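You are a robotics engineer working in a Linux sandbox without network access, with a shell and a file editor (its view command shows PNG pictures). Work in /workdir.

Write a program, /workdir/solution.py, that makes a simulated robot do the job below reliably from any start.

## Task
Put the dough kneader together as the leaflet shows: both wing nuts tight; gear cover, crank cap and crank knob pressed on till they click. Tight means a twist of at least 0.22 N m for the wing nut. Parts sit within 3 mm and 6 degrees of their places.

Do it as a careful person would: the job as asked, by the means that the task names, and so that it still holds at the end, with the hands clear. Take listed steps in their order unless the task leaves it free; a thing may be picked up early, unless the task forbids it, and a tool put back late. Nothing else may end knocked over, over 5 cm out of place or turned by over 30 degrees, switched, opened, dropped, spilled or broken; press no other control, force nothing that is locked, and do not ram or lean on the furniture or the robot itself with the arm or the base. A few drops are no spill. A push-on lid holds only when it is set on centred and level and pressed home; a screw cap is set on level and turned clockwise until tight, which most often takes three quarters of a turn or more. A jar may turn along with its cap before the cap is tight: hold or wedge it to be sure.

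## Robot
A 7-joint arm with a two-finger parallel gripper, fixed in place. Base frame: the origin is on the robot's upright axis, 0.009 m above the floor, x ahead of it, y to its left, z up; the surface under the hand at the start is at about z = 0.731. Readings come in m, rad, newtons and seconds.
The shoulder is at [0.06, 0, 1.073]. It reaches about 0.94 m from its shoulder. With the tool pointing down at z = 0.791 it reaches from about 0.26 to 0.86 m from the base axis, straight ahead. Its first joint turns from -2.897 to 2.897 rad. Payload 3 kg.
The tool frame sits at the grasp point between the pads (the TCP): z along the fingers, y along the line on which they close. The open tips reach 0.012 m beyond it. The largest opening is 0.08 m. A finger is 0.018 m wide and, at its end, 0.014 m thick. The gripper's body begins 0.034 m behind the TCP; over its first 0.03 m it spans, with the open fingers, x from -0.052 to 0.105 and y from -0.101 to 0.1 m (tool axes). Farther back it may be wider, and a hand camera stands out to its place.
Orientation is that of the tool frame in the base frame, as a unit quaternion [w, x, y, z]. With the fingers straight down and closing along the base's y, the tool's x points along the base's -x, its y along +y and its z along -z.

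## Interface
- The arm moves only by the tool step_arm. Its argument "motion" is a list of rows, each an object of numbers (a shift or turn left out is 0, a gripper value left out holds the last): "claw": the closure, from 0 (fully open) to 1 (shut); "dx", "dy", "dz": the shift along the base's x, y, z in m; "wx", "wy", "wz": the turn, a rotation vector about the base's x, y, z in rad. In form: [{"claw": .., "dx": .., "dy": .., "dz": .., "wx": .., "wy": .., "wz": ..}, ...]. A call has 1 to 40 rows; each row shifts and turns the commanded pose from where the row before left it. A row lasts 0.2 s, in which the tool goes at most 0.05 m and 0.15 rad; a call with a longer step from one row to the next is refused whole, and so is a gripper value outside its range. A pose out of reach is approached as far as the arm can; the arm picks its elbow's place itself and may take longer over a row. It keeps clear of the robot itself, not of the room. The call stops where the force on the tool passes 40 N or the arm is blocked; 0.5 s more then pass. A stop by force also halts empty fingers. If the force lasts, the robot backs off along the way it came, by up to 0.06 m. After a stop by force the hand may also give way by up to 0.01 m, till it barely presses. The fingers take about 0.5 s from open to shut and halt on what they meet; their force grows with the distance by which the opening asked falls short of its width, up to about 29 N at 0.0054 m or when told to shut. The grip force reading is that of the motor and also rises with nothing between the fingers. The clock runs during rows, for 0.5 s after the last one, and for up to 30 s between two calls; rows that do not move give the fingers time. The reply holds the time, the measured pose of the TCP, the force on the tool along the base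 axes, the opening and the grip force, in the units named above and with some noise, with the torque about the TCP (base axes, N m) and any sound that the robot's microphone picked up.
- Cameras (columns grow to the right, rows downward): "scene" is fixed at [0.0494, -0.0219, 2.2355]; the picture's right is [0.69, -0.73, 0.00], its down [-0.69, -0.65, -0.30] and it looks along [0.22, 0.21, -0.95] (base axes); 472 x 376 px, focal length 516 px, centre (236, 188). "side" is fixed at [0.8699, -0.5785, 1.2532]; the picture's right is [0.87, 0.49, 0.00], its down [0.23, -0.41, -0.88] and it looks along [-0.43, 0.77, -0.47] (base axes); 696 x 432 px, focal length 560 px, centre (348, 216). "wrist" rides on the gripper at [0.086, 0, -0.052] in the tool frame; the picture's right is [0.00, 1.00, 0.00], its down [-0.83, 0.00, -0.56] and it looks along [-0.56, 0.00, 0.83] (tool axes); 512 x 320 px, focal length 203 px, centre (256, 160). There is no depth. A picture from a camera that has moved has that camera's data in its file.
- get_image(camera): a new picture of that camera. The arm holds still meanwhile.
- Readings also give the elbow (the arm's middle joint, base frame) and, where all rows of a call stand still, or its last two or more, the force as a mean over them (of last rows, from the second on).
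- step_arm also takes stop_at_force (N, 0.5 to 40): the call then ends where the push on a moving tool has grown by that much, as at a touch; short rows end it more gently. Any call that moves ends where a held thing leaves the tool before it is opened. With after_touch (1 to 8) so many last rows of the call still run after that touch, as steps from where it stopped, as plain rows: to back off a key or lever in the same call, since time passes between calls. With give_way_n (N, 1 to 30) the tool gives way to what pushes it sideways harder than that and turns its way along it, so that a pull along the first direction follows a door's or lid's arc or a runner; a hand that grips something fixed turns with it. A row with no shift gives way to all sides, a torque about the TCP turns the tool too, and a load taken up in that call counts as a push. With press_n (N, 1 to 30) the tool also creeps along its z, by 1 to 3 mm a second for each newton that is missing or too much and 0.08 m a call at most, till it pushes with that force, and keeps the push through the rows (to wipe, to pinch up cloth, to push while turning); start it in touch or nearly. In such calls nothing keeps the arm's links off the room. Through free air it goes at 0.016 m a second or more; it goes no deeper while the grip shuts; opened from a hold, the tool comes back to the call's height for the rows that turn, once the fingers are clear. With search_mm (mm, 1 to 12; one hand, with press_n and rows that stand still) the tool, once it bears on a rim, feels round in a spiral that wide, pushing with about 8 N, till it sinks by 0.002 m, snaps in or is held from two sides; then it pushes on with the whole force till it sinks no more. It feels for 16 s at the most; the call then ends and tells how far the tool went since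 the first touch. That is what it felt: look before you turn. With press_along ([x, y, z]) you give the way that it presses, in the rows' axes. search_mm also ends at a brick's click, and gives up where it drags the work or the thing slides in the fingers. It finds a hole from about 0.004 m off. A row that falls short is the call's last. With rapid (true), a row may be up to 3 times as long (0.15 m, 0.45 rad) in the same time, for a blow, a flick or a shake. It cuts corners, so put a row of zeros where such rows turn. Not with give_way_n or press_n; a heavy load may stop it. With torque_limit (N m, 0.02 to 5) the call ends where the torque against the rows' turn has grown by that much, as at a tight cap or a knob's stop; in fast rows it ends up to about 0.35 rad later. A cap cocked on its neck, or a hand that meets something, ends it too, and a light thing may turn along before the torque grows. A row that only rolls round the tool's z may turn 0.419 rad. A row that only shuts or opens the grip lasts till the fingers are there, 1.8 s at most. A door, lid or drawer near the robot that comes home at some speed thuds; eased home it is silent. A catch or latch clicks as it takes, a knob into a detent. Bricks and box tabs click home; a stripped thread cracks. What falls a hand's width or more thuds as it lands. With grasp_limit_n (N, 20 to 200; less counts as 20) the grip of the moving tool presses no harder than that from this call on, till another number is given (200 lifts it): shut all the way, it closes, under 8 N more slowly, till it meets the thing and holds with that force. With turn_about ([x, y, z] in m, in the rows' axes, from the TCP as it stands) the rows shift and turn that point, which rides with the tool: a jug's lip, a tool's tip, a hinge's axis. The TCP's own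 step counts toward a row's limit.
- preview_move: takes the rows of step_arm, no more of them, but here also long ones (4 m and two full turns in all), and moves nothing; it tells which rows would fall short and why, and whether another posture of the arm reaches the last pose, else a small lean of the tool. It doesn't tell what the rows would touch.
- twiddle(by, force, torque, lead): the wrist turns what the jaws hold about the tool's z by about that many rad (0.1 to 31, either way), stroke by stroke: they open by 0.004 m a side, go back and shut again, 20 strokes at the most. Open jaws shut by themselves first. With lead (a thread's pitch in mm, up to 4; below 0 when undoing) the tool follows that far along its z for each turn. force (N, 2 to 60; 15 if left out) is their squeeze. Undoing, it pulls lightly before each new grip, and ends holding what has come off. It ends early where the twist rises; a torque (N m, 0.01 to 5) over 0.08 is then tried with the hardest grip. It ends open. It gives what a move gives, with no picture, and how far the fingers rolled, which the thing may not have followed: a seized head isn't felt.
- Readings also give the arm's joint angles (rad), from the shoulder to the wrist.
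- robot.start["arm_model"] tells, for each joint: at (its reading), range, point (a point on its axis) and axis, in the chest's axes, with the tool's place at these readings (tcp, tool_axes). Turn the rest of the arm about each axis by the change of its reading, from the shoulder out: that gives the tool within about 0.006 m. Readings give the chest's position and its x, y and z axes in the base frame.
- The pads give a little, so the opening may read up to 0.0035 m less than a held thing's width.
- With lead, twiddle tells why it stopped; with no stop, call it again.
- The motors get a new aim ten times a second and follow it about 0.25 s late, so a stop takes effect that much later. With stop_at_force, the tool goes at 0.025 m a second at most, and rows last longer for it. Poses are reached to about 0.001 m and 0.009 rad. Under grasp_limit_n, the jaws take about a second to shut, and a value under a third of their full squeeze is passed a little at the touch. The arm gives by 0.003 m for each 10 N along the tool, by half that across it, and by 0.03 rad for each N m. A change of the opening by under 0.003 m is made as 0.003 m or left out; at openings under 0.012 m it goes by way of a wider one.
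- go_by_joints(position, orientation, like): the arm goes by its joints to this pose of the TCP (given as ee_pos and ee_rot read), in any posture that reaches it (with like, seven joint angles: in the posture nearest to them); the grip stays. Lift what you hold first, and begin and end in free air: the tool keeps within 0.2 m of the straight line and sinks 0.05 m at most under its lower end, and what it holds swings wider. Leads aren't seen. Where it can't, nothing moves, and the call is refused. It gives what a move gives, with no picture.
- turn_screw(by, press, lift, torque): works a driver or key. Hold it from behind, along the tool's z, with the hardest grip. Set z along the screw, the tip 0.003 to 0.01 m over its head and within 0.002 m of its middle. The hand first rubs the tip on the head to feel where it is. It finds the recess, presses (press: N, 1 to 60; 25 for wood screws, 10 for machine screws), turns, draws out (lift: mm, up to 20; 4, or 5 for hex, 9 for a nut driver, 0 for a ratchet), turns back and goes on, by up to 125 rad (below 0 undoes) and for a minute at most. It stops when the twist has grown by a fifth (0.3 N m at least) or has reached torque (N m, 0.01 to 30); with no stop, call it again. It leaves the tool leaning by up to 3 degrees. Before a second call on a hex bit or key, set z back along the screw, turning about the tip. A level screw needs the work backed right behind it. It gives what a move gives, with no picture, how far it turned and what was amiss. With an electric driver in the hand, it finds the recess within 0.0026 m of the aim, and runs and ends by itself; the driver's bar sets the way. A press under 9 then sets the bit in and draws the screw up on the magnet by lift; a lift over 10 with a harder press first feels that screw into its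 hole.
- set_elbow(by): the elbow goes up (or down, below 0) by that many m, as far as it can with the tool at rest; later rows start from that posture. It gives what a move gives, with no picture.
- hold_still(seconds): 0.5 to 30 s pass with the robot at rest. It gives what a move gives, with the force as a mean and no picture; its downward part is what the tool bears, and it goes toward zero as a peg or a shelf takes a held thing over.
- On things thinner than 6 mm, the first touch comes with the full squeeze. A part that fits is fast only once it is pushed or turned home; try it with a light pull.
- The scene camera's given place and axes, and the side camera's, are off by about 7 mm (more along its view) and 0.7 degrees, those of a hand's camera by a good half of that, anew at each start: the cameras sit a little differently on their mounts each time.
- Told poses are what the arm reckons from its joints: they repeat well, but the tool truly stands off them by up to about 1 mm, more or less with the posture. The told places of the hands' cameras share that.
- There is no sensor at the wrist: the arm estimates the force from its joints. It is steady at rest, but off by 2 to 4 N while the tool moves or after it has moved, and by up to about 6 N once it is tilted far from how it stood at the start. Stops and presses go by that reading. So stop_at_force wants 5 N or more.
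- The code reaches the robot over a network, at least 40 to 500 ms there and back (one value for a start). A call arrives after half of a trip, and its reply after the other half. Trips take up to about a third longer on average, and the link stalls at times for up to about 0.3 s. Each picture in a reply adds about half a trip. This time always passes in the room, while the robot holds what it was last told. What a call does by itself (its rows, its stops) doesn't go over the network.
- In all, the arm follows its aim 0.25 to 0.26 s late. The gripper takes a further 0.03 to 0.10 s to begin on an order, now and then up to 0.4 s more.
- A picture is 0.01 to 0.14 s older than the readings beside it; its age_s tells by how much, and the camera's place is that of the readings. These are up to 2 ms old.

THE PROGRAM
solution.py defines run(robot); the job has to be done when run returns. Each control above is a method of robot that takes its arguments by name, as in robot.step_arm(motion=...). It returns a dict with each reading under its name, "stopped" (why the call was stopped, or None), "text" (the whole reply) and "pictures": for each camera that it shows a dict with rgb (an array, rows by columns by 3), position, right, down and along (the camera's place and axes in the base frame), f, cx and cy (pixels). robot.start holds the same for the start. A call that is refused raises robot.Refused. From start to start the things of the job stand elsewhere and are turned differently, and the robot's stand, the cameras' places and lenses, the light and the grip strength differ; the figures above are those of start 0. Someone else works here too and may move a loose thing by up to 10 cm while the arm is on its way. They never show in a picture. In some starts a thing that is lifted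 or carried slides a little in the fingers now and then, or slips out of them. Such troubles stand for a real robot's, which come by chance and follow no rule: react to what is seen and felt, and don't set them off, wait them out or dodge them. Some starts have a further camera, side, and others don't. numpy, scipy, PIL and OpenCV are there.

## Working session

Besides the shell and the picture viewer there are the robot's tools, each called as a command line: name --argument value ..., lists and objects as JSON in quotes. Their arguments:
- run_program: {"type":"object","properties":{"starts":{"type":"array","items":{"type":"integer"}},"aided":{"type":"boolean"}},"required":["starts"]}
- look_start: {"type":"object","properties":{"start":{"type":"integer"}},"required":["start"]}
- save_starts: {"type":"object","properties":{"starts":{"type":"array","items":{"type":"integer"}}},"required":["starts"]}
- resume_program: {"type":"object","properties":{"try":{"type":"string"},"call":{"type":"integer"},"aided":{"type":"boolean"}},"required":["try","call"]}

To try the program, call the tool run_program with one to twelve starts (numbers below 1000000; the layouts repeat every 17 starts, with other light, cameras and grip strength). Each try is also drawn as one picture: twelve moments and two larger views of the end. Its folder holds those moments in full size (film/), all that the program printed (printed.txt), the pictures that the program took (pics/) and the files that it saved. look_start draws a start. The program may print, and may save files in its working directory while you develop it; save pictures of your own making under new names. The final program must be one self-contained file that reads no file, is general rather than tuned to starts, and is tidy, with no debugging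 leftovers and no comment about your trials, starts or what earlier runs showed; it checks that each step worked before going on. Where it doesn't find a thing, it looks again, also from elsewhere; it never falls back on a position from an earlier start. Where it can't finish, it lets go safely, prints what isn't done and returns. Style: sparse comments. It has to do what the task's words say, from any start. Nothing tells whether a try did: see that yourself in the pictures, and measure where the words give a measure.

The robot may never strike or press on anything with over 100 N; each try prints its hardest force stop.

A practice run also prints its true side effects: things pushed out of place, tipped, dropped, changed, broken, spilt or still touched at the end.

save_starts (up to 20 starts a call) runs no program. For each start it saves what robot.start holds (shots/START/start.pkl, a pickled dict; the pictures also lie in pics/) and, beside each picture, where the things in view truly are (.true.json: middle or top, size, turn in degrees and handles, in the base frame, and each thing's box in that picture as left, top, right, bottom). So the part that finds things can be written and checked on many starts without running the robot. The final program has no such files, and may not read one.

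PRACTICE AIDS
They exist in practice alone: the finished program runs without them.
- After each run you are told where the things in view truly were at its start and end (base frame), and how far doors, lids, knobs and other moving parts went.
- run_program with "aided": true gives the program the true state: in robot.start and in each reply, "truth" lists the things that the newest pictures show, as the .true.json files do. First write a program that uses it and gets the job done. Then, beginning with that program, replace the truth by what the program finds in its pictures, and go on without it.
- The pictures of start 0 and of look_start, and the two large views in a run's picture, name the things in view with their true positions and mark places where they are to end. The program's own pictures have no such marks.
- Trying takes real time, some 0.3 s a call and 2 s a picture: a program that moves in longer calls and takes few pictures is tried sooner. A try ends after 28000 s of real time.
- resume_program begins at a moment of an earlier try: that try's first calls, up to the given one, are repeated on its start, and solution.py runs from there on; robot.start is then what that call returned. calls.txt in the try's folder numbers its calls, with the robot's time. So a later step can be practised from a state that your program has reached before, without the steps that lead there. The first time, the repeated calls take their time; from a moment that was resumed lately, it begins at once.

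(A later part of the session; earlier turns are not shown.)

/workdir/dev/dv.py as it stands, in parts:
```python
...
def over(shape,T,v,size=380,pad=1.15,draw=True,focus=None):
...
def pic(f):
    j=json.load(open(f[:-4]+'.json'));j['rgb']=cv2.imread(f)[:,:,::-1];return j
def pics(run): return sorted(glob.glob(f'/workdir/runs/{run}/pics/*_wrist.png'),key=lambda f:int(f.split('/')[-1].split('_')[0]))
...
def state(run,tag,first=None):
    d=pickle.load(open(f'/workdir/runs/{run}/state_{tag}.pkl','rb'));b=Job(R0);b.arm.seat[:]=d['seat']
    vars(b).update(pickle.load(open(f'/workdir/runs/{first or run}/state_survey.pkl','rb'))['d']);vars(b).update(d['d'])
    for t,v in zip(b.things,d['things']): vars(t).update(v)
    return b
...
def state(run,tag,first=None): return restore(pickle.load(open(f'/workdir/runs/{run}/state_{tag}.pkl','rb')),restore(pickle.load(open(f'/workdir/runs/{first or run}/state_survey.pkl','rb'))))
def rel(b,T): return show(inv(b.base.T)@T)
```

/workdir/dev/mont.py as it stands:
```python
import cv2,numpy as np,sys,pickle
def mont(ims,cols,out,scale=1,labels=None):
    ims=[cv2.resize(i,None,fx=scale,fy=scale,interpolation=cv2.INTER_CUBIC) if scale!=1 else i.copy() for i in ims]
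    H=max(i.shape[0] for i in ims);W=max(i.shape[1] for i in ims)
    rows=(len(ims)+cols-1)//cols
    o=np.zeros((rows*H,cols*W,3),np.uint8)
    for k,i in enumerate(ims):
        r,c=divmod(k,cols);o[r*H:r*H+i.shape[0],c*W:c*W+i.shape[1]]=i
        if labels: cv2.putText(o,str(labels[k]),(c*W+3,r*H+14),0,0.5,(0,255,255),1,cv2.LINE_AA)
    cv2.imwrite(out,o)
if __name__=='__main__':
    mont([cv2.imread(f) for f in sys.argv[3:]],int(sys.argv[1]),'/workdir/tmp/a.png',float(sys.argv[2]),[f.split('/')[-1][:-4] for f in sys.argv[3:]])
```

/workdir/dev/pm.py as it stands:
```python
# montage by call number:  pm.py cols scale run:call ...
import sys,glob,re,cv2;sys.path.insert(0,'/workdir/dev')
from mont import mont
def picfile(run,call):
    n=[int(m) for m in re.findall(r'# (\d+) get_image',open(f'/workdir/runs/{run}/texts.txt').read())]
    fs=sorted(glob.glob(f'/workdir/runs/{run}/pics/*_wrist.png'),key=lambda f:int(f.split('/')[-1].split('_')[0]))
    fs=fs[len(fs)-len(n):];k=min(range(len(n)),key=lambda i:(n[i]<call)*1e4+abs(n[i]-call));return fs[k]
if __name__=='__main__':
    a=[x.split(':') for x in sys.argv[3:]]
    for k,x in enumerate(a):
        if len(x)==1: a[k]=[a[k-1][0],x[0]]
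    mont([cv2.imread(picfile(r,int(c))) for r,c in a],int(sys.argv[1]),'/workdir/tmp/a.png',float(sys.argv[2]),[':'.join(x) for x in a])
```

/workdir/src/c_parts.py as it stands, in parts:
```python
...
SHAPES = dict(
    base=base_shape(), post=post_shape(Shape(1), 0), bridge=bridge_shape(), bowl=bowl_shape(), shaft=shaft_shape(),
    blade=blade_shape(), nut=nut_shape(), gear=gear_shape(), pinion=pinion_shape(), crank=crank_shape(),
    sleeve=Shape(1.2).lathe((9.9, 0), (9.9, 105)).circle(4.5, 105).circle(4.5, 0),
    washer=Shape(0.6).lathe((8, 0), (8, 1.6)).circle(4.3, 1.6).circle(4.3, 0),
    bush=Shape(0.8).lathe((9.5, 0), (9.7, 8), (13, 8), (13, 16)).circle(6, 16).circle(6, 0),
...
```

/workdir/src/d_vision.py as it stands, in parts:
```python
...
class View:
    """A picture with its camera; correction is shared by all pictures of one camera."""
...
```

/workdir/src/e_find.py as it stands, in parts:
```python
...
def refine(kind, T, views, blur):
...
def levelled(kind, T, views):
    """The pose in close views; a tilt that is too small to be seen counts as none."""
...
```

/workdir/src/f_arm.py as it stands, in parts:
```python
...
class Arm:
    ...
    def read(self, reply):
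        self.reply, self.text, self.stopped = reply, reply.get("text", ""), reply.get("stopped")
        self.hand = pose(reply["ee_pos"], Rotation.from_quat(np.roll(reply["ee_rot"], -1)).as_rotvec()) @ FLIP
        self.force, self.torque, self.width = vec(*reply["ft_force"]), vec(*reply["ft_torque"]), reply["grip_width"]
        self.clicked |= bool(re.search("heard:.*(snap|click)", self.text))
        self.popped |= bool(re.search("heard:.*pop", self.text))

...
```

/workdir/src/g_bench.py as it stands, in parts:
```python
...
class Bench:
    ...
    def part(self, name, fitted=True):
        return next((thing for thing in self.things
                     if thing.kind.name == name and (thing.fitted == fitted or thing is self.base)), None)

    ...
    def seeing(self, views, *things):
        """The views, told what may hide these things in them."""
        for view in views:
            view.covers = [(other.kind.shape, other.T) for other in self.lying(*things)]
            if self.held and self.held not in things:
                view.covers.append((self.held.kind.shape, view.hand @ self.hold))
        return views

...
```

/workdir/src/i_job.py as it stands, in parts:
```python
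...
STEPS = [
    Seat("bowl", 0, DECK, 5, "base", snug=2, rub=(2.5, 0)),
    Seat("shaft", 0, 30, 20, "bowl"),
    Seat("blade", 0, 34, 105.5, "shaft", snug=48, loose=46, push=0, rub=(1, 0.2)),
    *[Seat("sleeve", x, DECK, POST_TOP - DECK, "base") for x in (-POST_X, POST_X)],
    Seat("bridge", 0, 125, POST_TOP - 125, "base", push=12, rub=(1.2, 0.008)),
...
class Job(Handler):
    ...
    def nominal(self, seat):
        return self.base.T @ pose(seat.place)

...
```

```bash
cd /workdir && ls runs/029_start46 runs/029_start46/film; cat dev/stat.py; python3 dev/stat.py runs/029_* | cut -c1-200; for r in 46 47 36; do awk '/STEP 16 /,0' runs/029_start$r/log.txt | grep -E 'STEP|press|thumb|PLACED|firm|SOUND|lower|rub|review (crank|knob|cap|pinion)' | cut -c1-150; done
```

```text
runs/029_start46:
calls.txt
film
film.png
log.txt
pics
printed.txt
solution.py
state_-1.pkl
state_0.pkl
state_1.pkl
state_10.pkl
state_11.pkl
state_12.pkl
state_13.pkl
state_14.pkl
state_15.pkl
state_16.pkl
state_17.pkl
state_2.pkl
state_3.pkl
state_4.pkl
state_5.pkl
state_6.pkl
state_7.pkl
state_8.pkl
state_9.pkl
state_survey.pkl
texts.txt

runs/029_start46/film:
00_0s.png
01_69s.png
02_116s.png
03_200s.png
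04_285s.png
05_444s.png
06_615s.png
07_894s.png
08_1049s.png
09_1294s.png
10_1515s.png
11_1793s.png
import sys,re,glob,collections,numpy as np
np.set_printoptions(precision=1,suppress=True,linewidth=200)
D=collections.defaultdict(list);I=collections.defaultdict(list)
num=lambda s:[float(x) for x in re.findall(r'-?\d+\.?\d*(?:e-?\d+)?',s)]
for d in sys.argv[1:]:
    n=0
    for l in open(d+'/log.txt'):
        w=l.split()
        if l.startswith('STEP'): n=0
        if w[:1]==['lower']: n+=1
        if w[:1]==['PLACED']: D[w[1]].append(num(l)+[n]);n=0
        if w[:2]==['in','place']: v=num(l);I[w[2]].append((v[-1],np.hypot(*v[:2])))
for k,v in D.items():
    v=np.array(v);q=lambda a:np.percentile(a,(0,50,100))
    print(f'{k:8s} n{len(v)} xy max {np.hypot(v[:,0],v[:,1]).max():.1f} z {q(v[:,2])} tilt {q(v[:,3])[1:]} merit min {v[:,4].min():.2f} lowers {np.sort(v[:,5])[-4:].astype(int)} | inplace {np.sort([x[0] for x in I[k]])[:2].tolist()} {np.sort([x[1] for x in I[k]])[-2:]}')
print('base',np.sort([x[0] for x in I['base']])[:4].tolist(),np.sort([x[1] for x in I['base']])[-4:])
bowl     n12 xy max 1.3 z [-0.4  0.2  0.9] tilt [0.3 0.9] merit min 0.82 lowers [1 1 1 1] | inplace [0.98, 1.0] [2.1 2.2]
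shaft    n12 xy max 0.9 z [-0.4 -0.   0.2] tilt [0. 0.] merit min 0.82 lowers [1 1 1 1] | inplace [1.18, 1.22] [0.4 0.5]
blade    n12 xy max 2.1 z [-0.4  0.2  0.6] tilt [0. 0.] merit min 0.84 lowers [1 1 2 2] | inplace [1.11, 1.11] [0.5 0.6]
sleeve   n24 xy max 1.0 z [-0.8 -0.6  0.1] tilt [0. 0.] merit min 0.81 lowers [2 2 2 3] | inplace [0.98, 1.03] [1.2 1.3]
bridge   n12 xy max 1.1 z [-0.5 -0.3 -0.2] tilt [0.  0.9] merit min 0.87 lowers [1 1 1 1] | inplace [0.91, 0.95] [2.2 2.5]
washer   n24 xy max 0.7 z [-1.4 -0.3  0. ] tilt [0.  5.9] merit min 0.69 lowers [1 1 1 1] | inplace [1.18, 1.2] [0.8 0.8]
nut      n24 xy max 0.7 z [-0.9  0.   0.8] tilt [0.  2.5] merit min 0.81 lowers [1 1 1 1] | inplace [1.13, 1.14] [1. 1.]
bush     n12 xy max 1.2 z [-1.2  0.2  1.1] tilt [0.  4.4] merit min 0.85 lowers [1 1 1 1] | inplace [1.02, 1.07] [0.9 1.2]
gear     n12 xy max 1.7 z [-0.7  0.1  1.1] tilt [0. 0.] merit min 1.01 lowers [1 1 1 1] | inplace [0.33, 1.31] [0.8 1.3]
pinion   n12 xy max 0.8 z [-0.1  0.4  1.2] tilt [0. 0.] merit min 0.82 lowers [1 1 1 1] | inplace [1.14, 1.21] [0.6 0.8]
cover    n12 xy max 0.6 z [-1.1 -0.5  0.2] tilt [0.  0.8] merit min 0.94 lowers [1 1 2 2] | inplace [1.24, 1.25] [0.7 0.8]
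dripper  n12 xy max 1.2 z [0.1 0.5 1. ] tilt [0.  1.4] merit min 1.00 lowers [1 1 1 1] | inplace [1.07, 1.09] [0.5 1.1]
rod      n12 xy max 1.7 z [-0.4  0.5  1.5] tilt [0.  0.6] merit min 1.19 lowers [1 1 1 1] | inplace [1.15, 1.16] [0.5 0.7]
crank    n12 xy max 1.3 z [0.1 0.9 1.5] tilt [5.1 5.5] merit min 0.87 lowers [1 1 1 1] | inplace [1.15, 1.15] [0.6 0.7]
knob     n12 xy max 1.1 z [1.2 1.7 2. ] tilt [6.  6.2] merit min 0.93 lowers [1 1 1 1] | inplace [1.01, 1.07] [1.  1.1]
cap      n12 xy max 1.7 z [0.2 0.8 2.1] tilt [4.3 5.7] merit min 0.75 lowers [1 1 3 5] | inplace [1.07, 1.09] [0.8 0.9]
base [0.0, 0.0, 0.0, 0.0] [1.  1.1 1.2 1.4]
STEP 16 crank None
  review pinion [ 32.27  -0.13 133.25] yaw 179.7 tilt [ 0. -0.] 1.33
  lower 0 [-0.44  0.21  0.11] yaw 0.0 tilt [ 0.1 -0.3] [0.1 0.  0.4] stopped in row 14: the force on the tool
  press 8 [ 0.32  0.94 -1.13] yaw 0.0 tilt [0.3 0.2] [-1.5 -2.1  7.3] 
  review crank [ 33.25  -0.37 170.21] yaw 0.2 tilt [1.9 5.1] 0.95
  PLACED crank [ 0.6  -0.81  0.21] 5.496314250594882 0.9486195723592196
STEP 17 knob None
  review crank [ 32.95  -0.93 170.32] yaw 0.3 tilt [0.4 5.1] 0.99
  lower 0 [ 0.5   0.36 -0.02] yaw 0.1 tilt [0.3 0.2] [ 1.5 -1.8  3.8] 
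  press 12 [-0.16  1.25 -0.78] yaw 0.2 tilt [0.4 0.5] [-0.3 -1.8 12.7] 
   SOUND 907 heard: snap
  press 18 [-0.41  2.32 -2.43] yaw 0.2 tilt [0.3 0.8] [ 0.4 -3.8 17.8] heard: snap
  review knob [ 97.44   1.51 174.07] yaw -39.7 tilt [-0.1  6. ] 0.99
  review crank [ 32.64  -0.42 170.94] yaw 1.6 tilt [-0.2  6.1] 1.13
  PLACED knob [ 0.25 -0.14  1.99] 5.950685553490358 0.9869970100704356
STEP 18 cap None
  review crank [ 33.12  -0.41 170.77] yaw 1.7 tilt [0.1 6. ] 1.06
  lower 0 [0.76 0.1  2.13] yaw -0.0 tilt [-0.   0.3] [-0.4 -0.7  1.2] stopped in row 8: the force on the tool 
   SOUND 946 heard: snap
  press 12 [1.31 0.88 0.71] yaw 0.1 tilt [-0.   0.2] [-3.1 -1.1 11.6] heard: snap
  review cap [ 34.57   0.08 183.85] yaw 108.1 tilt [0. 0.] 0.76
  PLACED cap [0.07 0.61 0.35] 5.730666635261528e-08 0.7628345389290823
STEP 16 crank None
  review pinion [ 32.52   0.07 133.94] yaw -179.7 tilt [0. 0.] 1.22
  lower 0 [-0.39  0.35  0.18] yaw -0.2 tilt [-0.2 -0.1] [-0.6 -0.5  1. ] stopped in row 15: the force on the tool
  press 8 [-0.38  0.5   0.16] yaw -0.3 tilt [-0.1  0. ] [-2.3 -2.8  8.6] 
  review crank [ 33.5    0.16 170.87] yaw 0.3 tilt [0.2 4.7] 0.93
  PLACED crank [ 0.87 -0.47  0.87] 4.743884100876409 0.9337749058013666
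STEP 17 knob None
  review crank [ 33.35  -0.06 170.85] yaw 0.6 tilt [-0.1  5.2] 0.98
  lower 0 [ 0.79 -0.44 -0.25] yaw 0.1 tilt [-0.1  0. ] [ 0.3 -0.4  5. ] 
  press 12 [ 0.67  0.44 -1.55] yaw 0.2 tilt [-0.5 -0.1] [-0.7 -0.8 12.3] 
   SOUND 1003 heard: snap
  press 18 [ 0.85  1.07 -2.52] yaw 0.2 tilt [-0.1  0.2] [ 0.6 -1.4 17.7] heard: snap
  review knob [ 97.79   1.6  174.01] yaw -14.0 tilt [-0.1  6. ] 0.95
  review crank [ 33.27   0.23 171.21] yaw 1.0 tilt [-1.6  5.8] 1.12
  PLACED knob [-0.14 -0.46  1.35] 6.029655944787843 0.9538884439778584
STEP 18 cap None
  review crank [ 33.21   0.22 170.86] yaw 1.1 tilt [-1.3  5.9] 1.05
  lower 0 [0.4  0.3  1.98] yaw -0.0 tilt [-0.2  0.1] [-0.7 -1.2  1.1] stopped in row 8: the force on the tool 
  press 12 [0.87 0.55 1.49] yaw -0.0 tilt [ 0.  -0.1] [-3.  -4.1 11.7] 
   SOUND 1041 heard: snap
  press 18 [0.65 0.93 0.59] yaw -0.0 tilt [ 0.1 -0.1] [-6.3 -6.7 16.8] heard: snap
  review cap [ 33.79   0.76 184.31] yaw 98.6 tilt [1.2 4.2] 0.87
  PLACED cap [-0.54  0.36  0.79] 4.381694507314958 0.8667750647946357
STEP 16 crank None
  review pinion [ 32.72  -0.02 134.01] yaw 176.3 tilt [0. 0.] 1.29
  lower 0 [0.14 0.47 0.5 ] yaw 0.4 tilt [-0.1  0.2] [-0.3 -1.1  5.8] 
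  press 8 [0.08 0.46 0.3 ] yaw 3.7 tilt [0.2 0.4] [-0.7 -0.6  7.2] 
  review crank [ 33.2    0.25 171.  ] yaw 0.6 tilt [-0.3  5. ] 0.96
  PLACED crank [ 0.54 -0.11  1.  ] 5.047017978636968 0.9596807590091889
STEP 17 knob None
  review crank [ 33.09   0.28 171.38] yaw 0.3 tilt [-0.8  5.2] 1.02
  lower 0 [-0.06 -0.87 -0.31] yaw -0.1 tilt [-0.  0.] [ 1.4 -2.9  4.9] 
  press 12 [ 0.6  -1.   -0.76] yaw -0.1 tilt [ 0.1 -0.1] [ 1.9 -3.1 11.2] 
  press 18 [ 1.04 -1.51 -1.63] yaw 0.0 tilt [-0.1 -0.1] [ 0.5 -3.6 18.4] 
   SOUND 1037 heard: snap
  press 24 [ 1.33 -2.21 -2.46] yaw 0.1 tilt [ 0.2 -0.2] [-1.1 -4.8 24.5] heard: snap
  review knob [ 97.8    3.4  174.68] yaw 97.8 tilt [0.2 6.2] 1.02
  review crank [ 33.23  -0.12 171.41] yaw 3.2 tilt [0.3 5.8] 1.12
  PLACED knob [ 0.25 -0.21  1.72] 6.162049823259131 1.0189653381216293
STEP 18 cap None
  review crank [ 33.01  -0.39 171.36] yaw 3.3 tilt [0.1 6.1] 1.10
  lower 0 [0.76 0.34 2.34] yaw -0.1 tilt [-0.1  0. ] [ 0.  -1.5  1.7] stopped in row 7: the force on the tool 
  press 12 [0.99 0.21 1.91] yaw -0.1 tilt [-0.1 -0.3] [-1.3 -1.2 11.7] 
   SOUND 1074 heard: snap
  press 18 [1.83 0.06 1.01] yaw 0.0 tilt [-0.1 -0.3] [-4.7 -1.5 18. ] heard: snap
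  review cap [ 33.59   0.28 184.66] yaw 110.0 tilt [-0.8  4.3] 0.82
  PLACED cap [0.   1.05 1.14] 4.429865891969317 0.821183714922795
```

```bash
cd /workdir && cat dev/dv.py; cat build.sh tmp/full.py; cat src/d_vision.py; ls runs/029_start46/pics | tail -4; cat runs/029_start46/printed.txt
```

```text
import os;os.environ['OMP_NUM_THREADS']='1';os.environ['OPENBLAS_NUM_THREADS']='1'
import sys,glob,pickle,time;sys.path.insert(0,'/workdir/dev')
from mont import mont
for f in sorted(glob.glob('/workdir/src/*.py')): exec(compile(open(f).read(),f,'exec'))
np.set_printoptions(precision=2,suppress=True,linewidth=200)
def show(T): return f"{T[:3,3]*1000} yaw {np.degrees(yaw_of(T)):.1f} tilt {np.degrees(norm(tilt_of(T))):.1f}"
def over(shape,T,v,size=380,pad=1.15,draw=True,focus=None):
    uv=v.project(apply(T,shape.cloud if focus is None else focus));c=(uv.min(0)+uv.max(0))/2;h=max((uv.max(0)-uv.min(0)).max()/2*pad,8);k=size/2/h
    M=np.array([[-k,0,size/2+k*c[0]],[0,-k,size/2+k*c[1]]])
    im=cv2.warpAffine(v.rgb[:,:,::-1].copy(),M,(size,size),flags=cv2.INTER_CUBIC)
    if draw:
        o=Outline(shape,T,v)
        for p in v.project(apply(T,o.points)):
            q=M@[*p,1];cv2.circle(im,(int(q[0]*16),int(q[1]*16)),12,(255,0,255),-1,cv2.LINE_AA,4)
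    return im
def truthT(t): return standing(vec(*t['centre'][:2],t['foot_top_z'][0]),np.radians(t['yaw']))
STARTS=[0,1,2,3,4,5,6,7,8,9,10,11,12,13,15,16]
def load(st):
    S=pickle.load(open(glob.glob(f'/workdir/runs/00[67]_start{st}/shots.pkl')[0],'rb'));C=np.eye(4)
    V=[View(s['pic'],C,0.08) for s in S];T={t['name']:truthT(t) for t in S[0]['truth']}
    calibrate(C,SHAPES['bridge'],T['kneader bridge'],V[14:23])
    th={}
    for s in S:
        for t in s['truth']: th[(t['name'],round(t['centre'][0],2),round(t['centre'][1],2))]=t
    return V,T,list(th.values()),C
NAMES={'dough blade':'blade','post washer':'washer','steel pinion':'pinion','water dripper':'dripper','gear cover':'cover','brass bush':'bush','large gear':'gear','breaker rod':'rod','drive shaft':'shaft','pillar sleeve':'sleeve','kneader base':'base','kneader crank':'crank','kneader bowl':'bowl','kneader bridge':'bridge','wing nut':'nut','crank knob':'knob','crank cap':'cap'}
def truth_parts(th):
    out=[]
    for t in th:
        n=NAMES[t['name']];c=SHAPES[n].cloud;m=(c.min(0)+c.max(0))/2;T=truthT(t)@shift(-m[0],-m[1])
        if not any(a==n and norm(T[:3,3]-b[:3,3])<.01 for a,b,_ in out): out.append((n,T,t))
    return out
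import json
cv2.setNumThreads(1)
def pic(f):
    j=json.load(open(f[:-4]+'.json'));j['rgb']=cv2.imread(f)[:,:,::-1];return j
def pics(run): return sorted(glob.glob(f'/workdir/runs/{run}/pics/*_wrist.png'),key=lambda f:int(f.split('/')[-1].split('_')[0]))
from pm import picfile
def log(*a): print(*a)
class R0: start=dict(ee_pos=[.4,.2,1.05],ee_rot=[0,0,1,0],ft_force=[0,0,0],ft_torque=[0,0,0],grip_width=.08)
def state(run,tag,first=None):
    d=pickle.load(open(f'/workdir/runs/{run}/state_{tag}.pkl','rb'));b=Job(R0);b.arm.seat[:]=d['seat']
    vars(b).update(pickle.load(open(f'/workdir/runs/{first or run}/state_survey.pkl','rb'))['d']);vars(b).update(d['d'])
    for t,v in zip(b.things,d['things']): vars(t).update(v)
    return b
import re
def survey_views(run):
    C=np.eye(4);fs=[f for f in pics(run) if not f.endswith('/000_wrist.png')][:18];V=[View(pic(f),C,0.08) for f in fs]
    v=[float(x) for x in re.findall(r'-?\d+\.?\d*',open(f'/workdir/runs/{run}/log.txt').readline())]
    f=bearing(vec(*v[:3])/1000)-np.pi/2
    return V,calibrate(C,SHAPES['base'],standing(vec(*v[:3])/1000,f+wrap(np.radians(v[3])-f,np.pi)),V),C
def restore(d,b=None):
    b=b or Job(R0);b.arm.seat[:]=d['seat'];vars(b).update(d['d'])
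    if 'ground' in d: b.ground=Ground(np.eye(4));vars(b.ground).update(d['ground'])
    for t,v in zip(b.things,d['things']): vars(t).update(v)
    return b
def stock(st): return restore(pickle.load(open(f'/workdir/tmp/stock{st}.pkl','rb')))
def state(run,tag,first=None): return restore(pickle.load(open(f'/workdir/runs/{run}/state_{tag}.pkl','rb')),restore(pickle.load(open(f'/workdir/runs/{first or run}/state_survey.pkl','rb'))))
def rel(b,T): return show(inv(b.base.T)@T)
#!/bin/bash
cd /workdir; if [ -n "$1" ]; then cat src/*.py dev/harness.py "$@" > solution.py; else cat src/*.py > solution.py; fi; python3 -m py_compile solution.py && wc -l solution.py
_run=run
def run(robot):
    try: _run(Spy(robot))
    except Exception:
        import traceback;log('FAILED',traceback.format_exc())
# ---------------------------------------------------------------- pictures and fitting

SLOPE_UNIT = np.float32(1 / 32)


def box_corners(low, high):
    return np.array([(x, y, z) for x in (low[0], high[0]) for y in (low[1], high[1]) for z in (low[2], high[2])])


def finger_boxes(opening):
    """Boxes (hand frame) round the pads and fingers."""
    half = opening / 2 / MM
    one = [((-9.5, half - 0.5, -12), (9.5, half + 14.5, 9)), ((-10.5, half + 2, 9), (10.5, half + 21, 20)),
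           ((-11, half, 20), (11, half + 27, 45))]
    other = [((a[0], -b[1], a[2]), (b[0], -a[1], b[2])) for a, b in one]
    return np.array(one + other) * MM


def sample(image, uv):
    flat = uv.reshape(-1, 1, 2) if uv.ndim == 2 else uv
    values = cv2.remap(image, flat.astype(np.float32), None, cv2.INTER_LINEAR)
    return values[:, 0] if uv.ndim == 2 else values


class View:
    """A picture with its camera; correction is shared by all pictures of one camera."""

    def __init__(self, picture, correction, opening=None):
        axes = np.c_[picture["right"], picture["down"], picture["along"]]
        self.told = pose(picture["position"], Rotation.from_matrix(axes).as_rotvec())
        self.hand = self.told @ inv(MOUNT)
        self.correction, self.f = correction, picture["f"]
        self.centre = vec(picture["cx"], picture["cy"]) - 0.5
        self.rgb = np.ascontiguousarray(picture["rgb"], np.uint8)
        self.free = np.zeros(self.rgb.shape[:2], np.uint8)
        self.free[3:-3, 3:-3] = 255
        self.covers, self.tints, self._shadows = [], {}, {}
        r, g, b = cv2.split(self.rgb.astype(np.float32))
        image = cv2.GaussianBlur(cv2.merge([(r + g + b) / 3, (r - g) * 0.7, ((r + g) / 2 - b) * 0.6]), (0, 0), 0.6)
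        self.slopes = [cv2.Scharr(image, cv2.CV_32F, 1 - k, k).astype(np.int16) for k in (0, 1)]
        if opening is not None:
            self.free[-14:] = 0
            for low, high in finger_boxes(opening):
                uv = self.project(apply(self.hand, box_corners(low - 0.7 * MM, high + 0.7 * MM)))
                cv2.fillConvexPoly(self.free, cv2.convexHull(np.round(uv).astype(np.int32)), 0)

    @property
    def camera(self):
        return self.told @ self.correction

    def unexplained(self):
        """The free pixels that show no known thing."""
        mask = self.free.copy()
        for shape, T in self.covers:
            if T.tobytes() not in self._shadows:
                self._shadows[T.tobytes()] = np.flatnonzero(cv2.dilate(silhouette(self, [(shape, T)]), np.ones((3, 3))))
            mask.flat[self._shadows[T.tobytes()]] = 0
        return mask

    def project(self, points):
        local = apply(inv(self.camera), points)
        return local[..., :2] / np.maximum(local[..., 2:], 0.005) * self.f + self.centre

    def on_level(self, uv, z):
        camera = self.camera
        rays = np.c_[(uv - self.centre) / self.f, np.ones(len(uv))] @ camera[:3, :3].T
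        return camera[:3, 3] + rays * ((z - camera[2, 3]) / np.minimum(rays[:, 2:], -1e-3))


class Outline:
    """The edges of a shape that one view shows."""
    WEAK = 2.5

    def __init__(self, shape, T, view, most=2000):
        self.view = view
        eye = view.camera[:3, 3]
        points, tangents = shape.edges(apply(inv(T), eye), most)
        world = apply(T, points)
        keep = sample(view.free, view.project(world)) == 255 if len(points) else np.zeros(0, bool)
        for other, place in view.covers:
            if keep.any():
                keep[keep] = ~other.hides(apply(inv(place), world[keep]), apply(inv(place), eye))
        self.points, self.tangents = points[keep], tangents[keep]

    def draw(self, T):
        uv = self.view.project(apply(T, self.points))
        way = self.view.project(apply(T, self.points + self.tangents * 1e-4)) - uv
        length = norm(way)
        return uv, unit(way)[:, ::-1] * (1, -1), length / max(length.max(), 1e-9)

    def strength(self, uv, normals):
        """Gradient across the edge, and from 0 to 1 how much it looks like one."""
        gx, gy = (sample(slope, uv) * SLOPE_UNIT for slope in self.view.slopes)
        nx, ny = normals[..., :1].astype(np.float32), normals[..., 1:].astype(np.float32)
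        across, along = ((gx * nx + gy * ny) ** 2).sum(-1), ((gy * nx - gx * ny) ** 2).sum(-1)
        return np.sqrt(across), across / (across + 4 * along + self.WEAK ** 2)

    def support(self, T, aside):
        uv, normals, weight = self.draw(T)
        return (self.strength(uv + aside, normals)[1] * weight).sum(), weight.sum()

    def search(self, T, reach):
        self.uv, self.normals, self.weight = self.draw(T)
        steps = np.arange(-np.ceil(reach) - 1, np.ceil(reach) + 1.5)
        slope, quality = self.strength(self.uv[:, None] + steps[:, None] * self.normals[:, None], self.normals[:, None])
        before, here, after = slope[:, :-2], slope[:, 1:-1], slope[:, 2:]
        peak = (here > before) & (here >= after)
        self.offsets = steps[1:-1] + peak * 0.5 * (after - before) / np.maximum(2 * here - before - after, 1e-6)
        self.quality = quality[:, 1:-1] * peak

    def pull(self, T, sigma):
        """Jacobians for the shape's and the camera's twist, residuals and weights."""
        relative = inv(self.view.camera) @ T
        local = apply(relative, self.points)
        flat = local[:, :2] / local[:, 2:]
        moved = ((flat * self.view.f + self.view.centre - self.uv) * self.normals).sum(1)
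        gaps = self.offsets - moved[:, None]
        votes = self.quality * np.exp(-0.5 * (gaps / sigma) ** 2)
        total = votes.sum(1) + 1e-9
        grade = np.c_[self.normals, -(self.normals * flat).sum(1)] * self.view.f / local[:, 2:]
        own = grade @ relative[:3, :3]
        return (np.c_[own, np.cross(self.points, own)], -np.c_[grade, np.cross(local, grade)],
                (votes * gaps).sum(1) / total, self.weight * total / (total + 0.25))


def outlines(shape, T, views):
    return [line for line in (Outline(shape, T, view) for view in views) if len(line.points) > 5]


def match(lines, T, aside=0):
    """From 0 to 1: how much of the expected edges the pictures show."""
    found, expected = np.sum([(0, 1e-6)] + [line.support(T, aside) for line in lines], 0)
    return found / expected


def fit(shape, T, views, slack, sigmas=(2.5, 1.5, 1.0, 0.7), about=None):
    """Moves T till the edges agree. slack is the doubt (mm, degrees) along the axes of the frame about."""
    pivot = np.eye(4) if about is None else inv(T) @ about
    carry = np.kron(np.eye(2), pivot[:3, :3])
    carry[:3, 3:] = np.cross(pivot[:3, 3], pivot[:3, :3].T).T
    prior = 1 / (vec(*slack) * np.repeat((MM, np.pi / 180), 3) + 1e-7) ** 2
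    first, lines = T @ pivot, []
    for stage, sigma in enumerate(sigmas):
        if stage % 2 == 0:
            lines = outlines(shape, T, views)
        for line in lines:
            line.search(T, 2.5 * sigma)
        for _ in range(4):
            drift = inv(first) @ T @ pivot
            H, g = np.diag(prior), -prior * np.r_[drift[:3, 3], turn_of(drift)]
            for line in lines:
                J, _, gap, weight = line.pull(T, sigma)
                J, weight = J @ carry, weight * 0.2 / sigma ** 2
                H, g = H + (J.T * weight) @ J / 1.5, g + J.T @ (weight * gap)
            step = np.linalg.solve(H, g)
            T = T @ pivot @ pose(step[:3], step[3:]) @ inv(pivot)
    return T, match(lines, T)


def calibrate(correction, shape, T, views):
    """Fits the camera's seat, in place, together with the pose of a level thing."""
    for sigma in (8, 5, 3, 2, 1, 0.7, 0.7):
        prior = sigma ** 2 * np.r_[1, 1, 1, 1e9, 1e9, 1, np.full(3, 2e5), np.full(3, 1e5)]
        lines = outlines(shape, T, views)
        for line in lines:
            line.search(T, 2.5 * sigma)
        for _ in range(5):
            H, g = np.diag(prior), -prior * np.r_[np.zeros(6), correction[:3, 3], turn_of(correction)]
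            for line in lines:
                own, seat, gap, weight = line.pull(T, sigma)
                J = np.c_[own, seat]
                H, g = H + (J.T * weight) @ J, g + J.T @ (weight * gap)
            steps = 1.5 * np.linalg.solve(H, g).reshape(2, 2, 3)
            T, correction[:] = T @ pose(*steps[0]), correction @ pose(*steps[1])
    return standing(T[:3, 3], yaw_of(T))
997_wrist.json
997_wrist.png
999_wrist.json
999_wrist.png
The kneader is put together.
```

```bash
cd /workdir && cat src/e_find.py; head -30 src/b_shapes.py >/dev/null; ls notes* *.md 2>/dev/null
```

```text
# ---------------------------------------------------------------- searching pictures

def ramp(values, low, high):
    return np.clip((values - low) / (high - low), 0, 1)


def level_grid(frame, xs, ys, cell):
    x, y = np.meshgrid(np.arange(*xs, cell), np.arange(*ys, cell))
    return apply(frame, np.dstack([x, y, 0 * x])).astype(np.float32)


def hue_of(view):
    """How warm, how yellow and how light each pixel is."""
    r, g, b = cv2.split(np.log(cv2.GaussianBlur(view.rgb, (0, 0), 0.6) + np.float32(8)))
    return cv2.merge([r - g, g - b, np.maximum(np.maximum(r, g), b) - np.median(g[::4, ::4])])


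def tint_map(view, tint):
    """From 0 to 1 for each pixel: how well its colour agrees with the tint."""
    if tint not in view.tints:
        warm, yellow, light = cv2.split(hue_of(view))
        if tint == "red":
            agrees = ramp(warm - yellow, 0.15, 0.35) * ramp(warm, 0.2, 0.45)
        elif tint == "brass":
            agrees = ramp(yellow - warm, 0.15, 0.35) * ramp(yellow, 0.3, 0.5)
        elif tint == "blue":
            agrees = ramp(-yellow, 0.05, 0.25) * ramp(-warm, 0.15, 0.35)
        elif tint == "black":
            agrees = ramp(-light, -0.3, 0.5) * ramp(-np.hypot(warm - 0.06, yellow - 0.06) - 0.2 * light, -0.24, -0.1)
        elif tint == "edgy":
            agrees = ramp(cv2.GaussianBlur(np.sqrt(sum(((slope * SLOPE_UNIT) ** 2).sum(-1) for slope in view.slopes)).clip(0, 20), (0, 0), 2.2), 2, 8)
        else:
            agrees = ramp(-np.hypot(warm - 0.06, 0.7 * (yellow - 0.08)), -0.22, -0.1)
            agrees = agrees * ramp(light, -0.3, 0.2) if tint == "white" else 0.3 + 0.7 * agrees
        view.tints[tint] = (agrees * 255).astype(np.uint8)
    return view.tints[tint] / np.float32(255)


def silhouette(view, placed):
    mask = np.zeros_like(view.free)
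    for shape, T in placed:
        faces = apply(T, shape.faces)
        ahead = (apply(inv(view.camera), faces)[..., 2] > 0.02).all(1)
        for face in np.round(view.project(faces[ahead]) * 8).astype(np.int32):
            cv2.fillConvexPoly(mask, face, 255, cv2.LINE_8, 3)
    return mask


def worth(view, points):
    """How well the view shows these places: near and steep is best."""
    way = view.camera[:3, 3] - points
    return (sample(view.free, view.project(points)) == 255) * np.maximum(way[..., 2], 0) / norm(way) ** 3


def best_views(views, kind, place, count):
    around = place + at_height(polygon(kind.span, 6), 0)
    merits = [worth(view, np.r_[around, [place]]).sum() for view in views]
    return [views[k] for k in np.argsort(merits)[::-1][:count] if merits[k] > 0]


def ridges(image, half):
    """What belongs to straight lines that are longer than twice half."""
    strokes = [cv2.line(np.zeros((2 * half + 1,) * 2, np.uint8), half - end, half + end, 1)
               for end in np.round(polygon(half, 32)[:16]).astype(int)]
    return np.max([cv2.morphologyEx(image, cv2.MORPH_OPEN, stroke) for stroke in strokes], 0)


def likely_places(kind, views, grid, rest=np.eye(4)):
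    """The places of a level grid above which the kind's tint shows in all views, best first, and how well."""
    cell, heights = norm(grid[0, 1] - grid[0, 0]), apply(rest, kind.spots)[:, 2] + kind.floors.mean()
    total, weights = np.zeros((2, len(heights)) + grid.shape[:2])
    for view in views:
        agrees, unexplained = tint_map(view, kind.tint), view.unexplained()
        if kind.tint in ("white", "steel", "black") and kind.blob < 25 * MM:
            agrees = agrees * tint_map(view, "edgy")
        for k, height in enumerate(heights):
            uv = view.project(grid + UP * height)
            known = sample(unexplained, uv) < 128
            weight = worth(view, grid + UP * height) * np.where(known, 0.2, 1)
            share = cv2.GaussianBlur(sample(agrees, uv) * ~known, (0, 0), 0.5 * kind.blob / cell)
            total[k] += weight * np.sqrt(share)
            weights[k] += weight
    shares = (total / (weights + 3)) ** 2
    blobs = [share - cv2.GaussianBlur(share, (0, 0), 1.5 * kind.span / cell) for share in shares]
    merit = np.prod(np.maximum(blobs, 0), 0) ** (1 / len(heights))
    merit -= ridges(merit.astype(np.float32), int(max(1.6 * kind.size, 0.022) / cell))
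    peaks = (merit == maximum_filter(merit, int(2 * kind.blob / cell) + 3)) & (merit > 0.01)
    peaks &= norm(grid[..., :2] - SHOULDER[:2]) < 0.97
    order = np.argsort(-merit[peaks])
    return grid[peaks][order], merit[peaks][order]


def edge_maps(view, low, high, slop):
    """For eight directions: whether an edge lies within slop pixels, in a window of the picture."""
    gx, gy = (slope[low[1]:high[1], low[0]:high[0]] * SLOPE_UNIT for slope in view.slopes)
    xx, xy, yy = ((a * b).sum(-1) for a, b in ((gx, gx), (gx, gy), (gy, gy)))
    maps = []
    for angle in np.arange(8) * np.pi / 8:
        c, s = np.float32(heading(angle)[:2])
        across = xx * c * c + 2 * xy * c * s + yy * s * s
        quality = across / (4 * (xx + yy) - 3 * across + 16)
        maps.append(cv2.GaussianBlur(cv2.dilate(quality, np.ones((2 * int(slop) + 1,) * 2)), (0, 0), 0.4 + slop / 2))
    maps = np.array(maps)
    return maps - 0.5 * maps.mean(0)


def scan(kind, poses, shifts, views, slop):
    """Tries every pose at every shift and gives each pose at its best shift, best first."""
    totals, counts = np.zeros((len(poses), len(shifts))), np.full(len(poses), 8.0)
    middle = apply(poses[0], kind.middle)
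    room = box_corners(middle + shifts.min(0) - kind.size, middle + shifts.max(0) + kind.size)
    for view in views:
        corners = np.clip(view.project(room), 0, view.free.shape[::-1]).astype(int)
        low, high = corners.min(0), corners.max(0)
        if (high - low).min() < 6:
            continue
        maps = edge_maps(view, low, high, slop * view.f / norm(view.camera[:3, 3] - middle))
        for k, T in enumerate(poses):
            line = Outline(kind.shape, T, view, most=140)
            if len(line.points) > 5:
                _, normals, weight = line.draw(T)
                ways = np.round(np.arctan2(normals[:, 1], normals[:, 0]) * 8 / np.pi).astype(int) % 8
                uv = view.project(apply(T, line.points) + shifts[:, None])
                uv = np.clip(uv - low + 0.5, 0, high - low - 1).astype(int)
                totals[k] += maps[ways, uv[..., 1], uv[..., 0]] @ weight
                counts[k] += weight.sum()
    return [pose(shifts[totals[k].argmax()]) @ poses[k] for k in np.argsort(-totals.max(1) / counts)]


def tint_share(kind, T, views):
    masks = [(silhouette(view, [(kind.shape, T)]) & view.free) > 0 for view in views]
    return sum(tint_map(view, kind.tint)[mask].sum() for view, mask in zip(views, masks)) / (np.sum(masks) + 1)


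def merit_of(kind, T, views):
    """Near 1 where the pictures show this kind at T."""
    lines = outlines(kind.shape, T, views)
    chance = np.median([match(lines, T, aside) for aside in polygon(24, 6)])
    edges = (match(lines, T) - 0.6 * chance) / kind.typical
    askew = min(abs(norm(tilt_of(T)) - norm(tilt_of(rest))) for rest in kind.rests)
    return edges * ramp(tint_share(kind, T, views), -0.2, 0.35) * ramp(askew, 1.3, 0.35) * (1 if T[2, 2] > 0.9 else 0.92)


def evidence(kind, T, views):
    """Grows with every edge that the pose explains and shrinks with every one that it makes up."""
    return sum(np.dot(line.support(T, 0), (1, -0.3)) for line in outlines(kind.shape, T, views))


def refine(kind, T, views, blur):
    about = pose(apply(T, kind.middle))
    rough, tries = np.geomspace(blur, 1.5, 2 + int(blur / 2)), []
    for tilt, bonus in ((0, 0.02), (15, 0)):
        moved, _ = fit(kind.shape, T, views, (15, 15, 9, tilt, tilt, 15), rough, about)
        moved, edges = fit(kind.shape, moved, views, (4, 4, 3, tilt / 3, tilt / 3, 9), (1.5, 1, 0.7, 0.7), about)
        tries.append((moved, edges + bonus))
    T, _ = max(tries, key=second)
    return T, merit_of(kind, T, views)


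def identify(kind, place, views, rest):
    """The best pose of the kind, resting in that way near a place on the table, and its merit."""
    rest = pose(-apply(rest, kind.middle) * (1, 1, 0)) @ rest
    views = best_views(views, kind, place + apply(rest, kind.middle), 4)
    span = norm(apply(rest, kind.shape.cloud)[:, :2]).max()
    step = max(span / 14, 1.3 * MM)
    period = kind.period if abs(rest[2, 2]) > 0.999 else TURN
    turns = max(1, int(np.ceil(period * span / step / 2.5)))
    poses = [standing(place, k * period / turns) @ rest for k in range(turns)]
    across = np.arange(-10, 11) * step
    shifts = np.array([(x, y, z) for x in across for y in across for z in kind.floors])
    best = scan(kind, poses, shifts, views, step / 2)[:2]
    return max((refine(kind, T, views, 2 + step / 2 / MM) for T in best), key=second)


def levelled(kind, T, views):
    """The pose in close views; a tilt that is too small to be seen counts as none."""
    T, _ = fit(kind.shape, T, views, (2, 2, 2, 3, 3, 3 if kind.period else 0), (1.5, 1, 0.7, 0.7))
    if norm(tilt_of(T)) * kind.size > 0.7 * MM:
        return T
    level = standing(apply(T, kind.middle), yaw_of(T)) @ pose(-kind.middle)
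    return fit(kind.shape, level, views, (1, 1, 1, 0, 0, 3 if kind.period else 0), (1, 0.7))[0]


def keyed(kind, T, views):
    """Turns a toothed wheel by whole teeth till its hexagon agrees."""
    shape = HEXES[kind.name]
    tries = [fit(shape, T @ spin(angle), views, (0.2, 0.2, 0.2, 0, 0, 15)) for angle in np.arange(4) * TURN / 24]
    seen = yaw_of(inv(T) @ max(tries, key=second)[0])
    log('   keyed', np.degrees(wrap(seen - np.arange(0, 3.1, kind.period), TURN / 6)), np.array([m for _, m in tries]))
    return T @ spin(min(np.arange(0, 3.1, kind.period), key=lambda angle: abs(wrap(seen - angle, TURN / 6))))


def depth_in(mask):
    return cv2.distanceTransform(mask.astype(np.uint8), cv2.DIST_L2, 3) * Ground.CELL


def opened(mask, r):
    """The mask without what is narrower than a disc of radius r."""
    return mask & (depth_in(depth_in(mask) < r) < 1.4 * r)


class Ground:
    """A map round the base: bare table, wooden boards and foreign things such as the leaflet."""
    CELL, BOARD = 3 * MM, 8 * MM

    def __init__(self, frame):
        self.grid = level_grid(frame, (-0.62, 0.66), (-0.26, 0.46), self.CELL)
        self.frame = standing(self.grid[0, 0], yaw_of(frame))
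        self.behind = apply(inv(frame), self.grid)[..., 1] > 0
        self.mess = self.inland = self.boards = self.foreign = np.zeros_like(self.behind)
        self.fence = np.zeros((0, 3))

    def chart(self, views):
        uvs = [view.project(self.grid) for view in views]
        weights = np.array([worth(view, self.grid) for view in views])
        seen = weights.any(0)
        weights *= [sample(view.unexplained(), uv) == 255 for view, uv in zip(views, uvs)]
        weights /= weights.sum(0) + 1e-6
        hues = np.array([sample(hue_of(view), uv)[..., :2] for view, uv in zip(views, uvs)])
        means = (hues * weights[..., None]).sum(0)[weights.any(0)]
        warm, yellow = np.moveaxis(hues - np.median(means[means[:, 0] < np.quantile(means[:, 0], 0.4)], 0), -1, 0)
        bare = (weights * ((abs(warm - yellow) < 0.19) & (abs(warm) < 0.19))).sum(0)
        wood = (weights * ((abs(warm - 0.48) < 0.22) & (abs(yellow - 0.26) < 0.16))).sum(0)
        self.foreign = opened((bare + wood < 0.3) & (weights.any(0) | ~seen), 0.03) & self.behind
        off_table, off_wood = ~opened(bare > 0.4, 0.006), ~opened(wood > 0.4, 0.006)
        self.boards = (depth_in(off_wood) < depth_in(off_table)) & ~opened(off_wood, 0.05)
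        outline = cv2.convexHull(cv2.findNonZero(np.uint8(opened(bare > 0.4, 0.012))))
        self.inland = depth_in(np.pad(cv2.fillConvexPoly(np.zeros(bare.shape, np.uint8), outline, 1), 1))[1:-1, 1:-1]
        edges = sum(weight * sample(tint_map(view, "edgy"), uv) for view, uv, weight in zip(views, uvs, weights))
        self.mess = edges + ramp(bare + wood, 0.6, 0) + 0.15 * self.boards + 9 * np.exp(-self.inland / 0.008)
        heights = np.minimum(3 * depth_in(self.foreign), 0.25)
        rim = self.foreign & (heights < 0.25)
        self.fence = (self.grid + heights[..., None] * UP)[::2, ::4][rim[::2, ::4]]

    def at(self, layer, points):
        cells = np.round(apply(inv(self.frame), points)[..., 1::-1] / self.CELL).astype(int)
        return layer[tuple(np.moveaxis(np.clip(cells, 0, np.array(layer.shape) - 1), -1, 0))]

    def floor(self, points):
        return self.frame[2, 3] + self.BOARD * self.at(self.boards, points)
```

```bash
cd /workdir && cat > tmp/sag.py <<'E'
exec(open('/workdir/dev/dv.py').read())
ims=[]
for st in (34,36,37,39,40,42,43,44,46,47,48,50):
    run=f'029_start{st}';b=state(run,17);V=[View(pic(f),b.arm.seat,0.08) for f in pics(run)[-3:]]
    cap=b.part('cap',False);cap.T=b.nominal(STEPS[-1]);cap.fitted=True
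    out=[]
    for n in ('knob','crank'):
        t=b.part(n);b.seeing(V,t);T,m=refine(t.kind,t.T,V,6);T=levelled(t.kind,T,V);out.append(rel(b,T)+' %.2f'%m)
    print(st,*out,sep=' | ')
    if st in (46,47): ims+=[over(SHAPES['crank'],T,v,size=500,pad=1.5,draw=False) for v in V]
cv2.imwrite('tmp/a.png',np.vstack([np.hstack(ims[:3]),np.hstack(ims[3:])]))
E
python3 tmp/sag.py
```

```text
34 | [ 97.26   5.35 177.13] yaw -62.5 tilt 4.0 1.04 | [ 32.9    0.6  171.35] yaw 4.4 tilt 4.9 1.04
36 | [ 97.95   4.21 176.72] yaw 99.4 tilt 4.0 1.09 | [ 33.67   0.34 170.74] yaw 3.2 tilt 3.2 1.06
37 | [ 97.83   5.06 175.66] yaw 22.8 tilt 3.9 1.10 | [ 33.9    0.58 170.11] yaw 3.9 tilt 3.5 0.98
39 | [ 98.34   1.23 176.41] yaw -18.4 tilt 4.2 1.04 | [ 33.81   0.11 170.65] yaw 1.2 tilt 4.8 1.05
40 | [ 97.4    4.06 176.14] yaw -0.6 tilt 4.0 1.11 | [ 33.38  -0.06 170.35] yaw 3.7 tilt 3.1 1.06
42 | [ 97.69   4.24 176.74] yaw -2.2 tilt 4.0 1.03 | [ 33.33  -1.35 171.34] yaw 4.7 tilt 5.4 0.98
43 | [ 97.32  -0.82 176.17] yaw 41.6 tilt 3.8 1.09 | [ 33.24  -0.79 170.79] yaw 0.3 tilt 5.3 0.97
44 | [ 97.99   1.8  176.57] yaw -67.1 tilt 3.8 1.07 | [ 33.88  -0.04 170.46] yaw 1.9 tilt 2.9 1.02
46 | [ 97.69   2.99 176.47] yaw -31.1 tilt 4.1 1.04 | [ 33.36  -0.09 170.48] yaw 3.0 tilt 3.2 1.07
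47 | [ 97.87   2.52 175.95] yaw -9.2 tilt 4.0 1.04 | [ 33.68   0.05 169.98] yaw 2.2 tilt 3.1 1.06
48 | [ 98.32   4.39 176.21] yaw 8.2 tilt 4.1 1.06 | [ 34.34   0.74 170.39] yaw 3.2 tilt 3.5 1.04
50 | [ 98.12   1.37 177.25] yaw 2.0 tilt 3.6 1.05 | [ 33.48  -0.2  171.34] yaw 0.8 tilt 3.2 1.03
```

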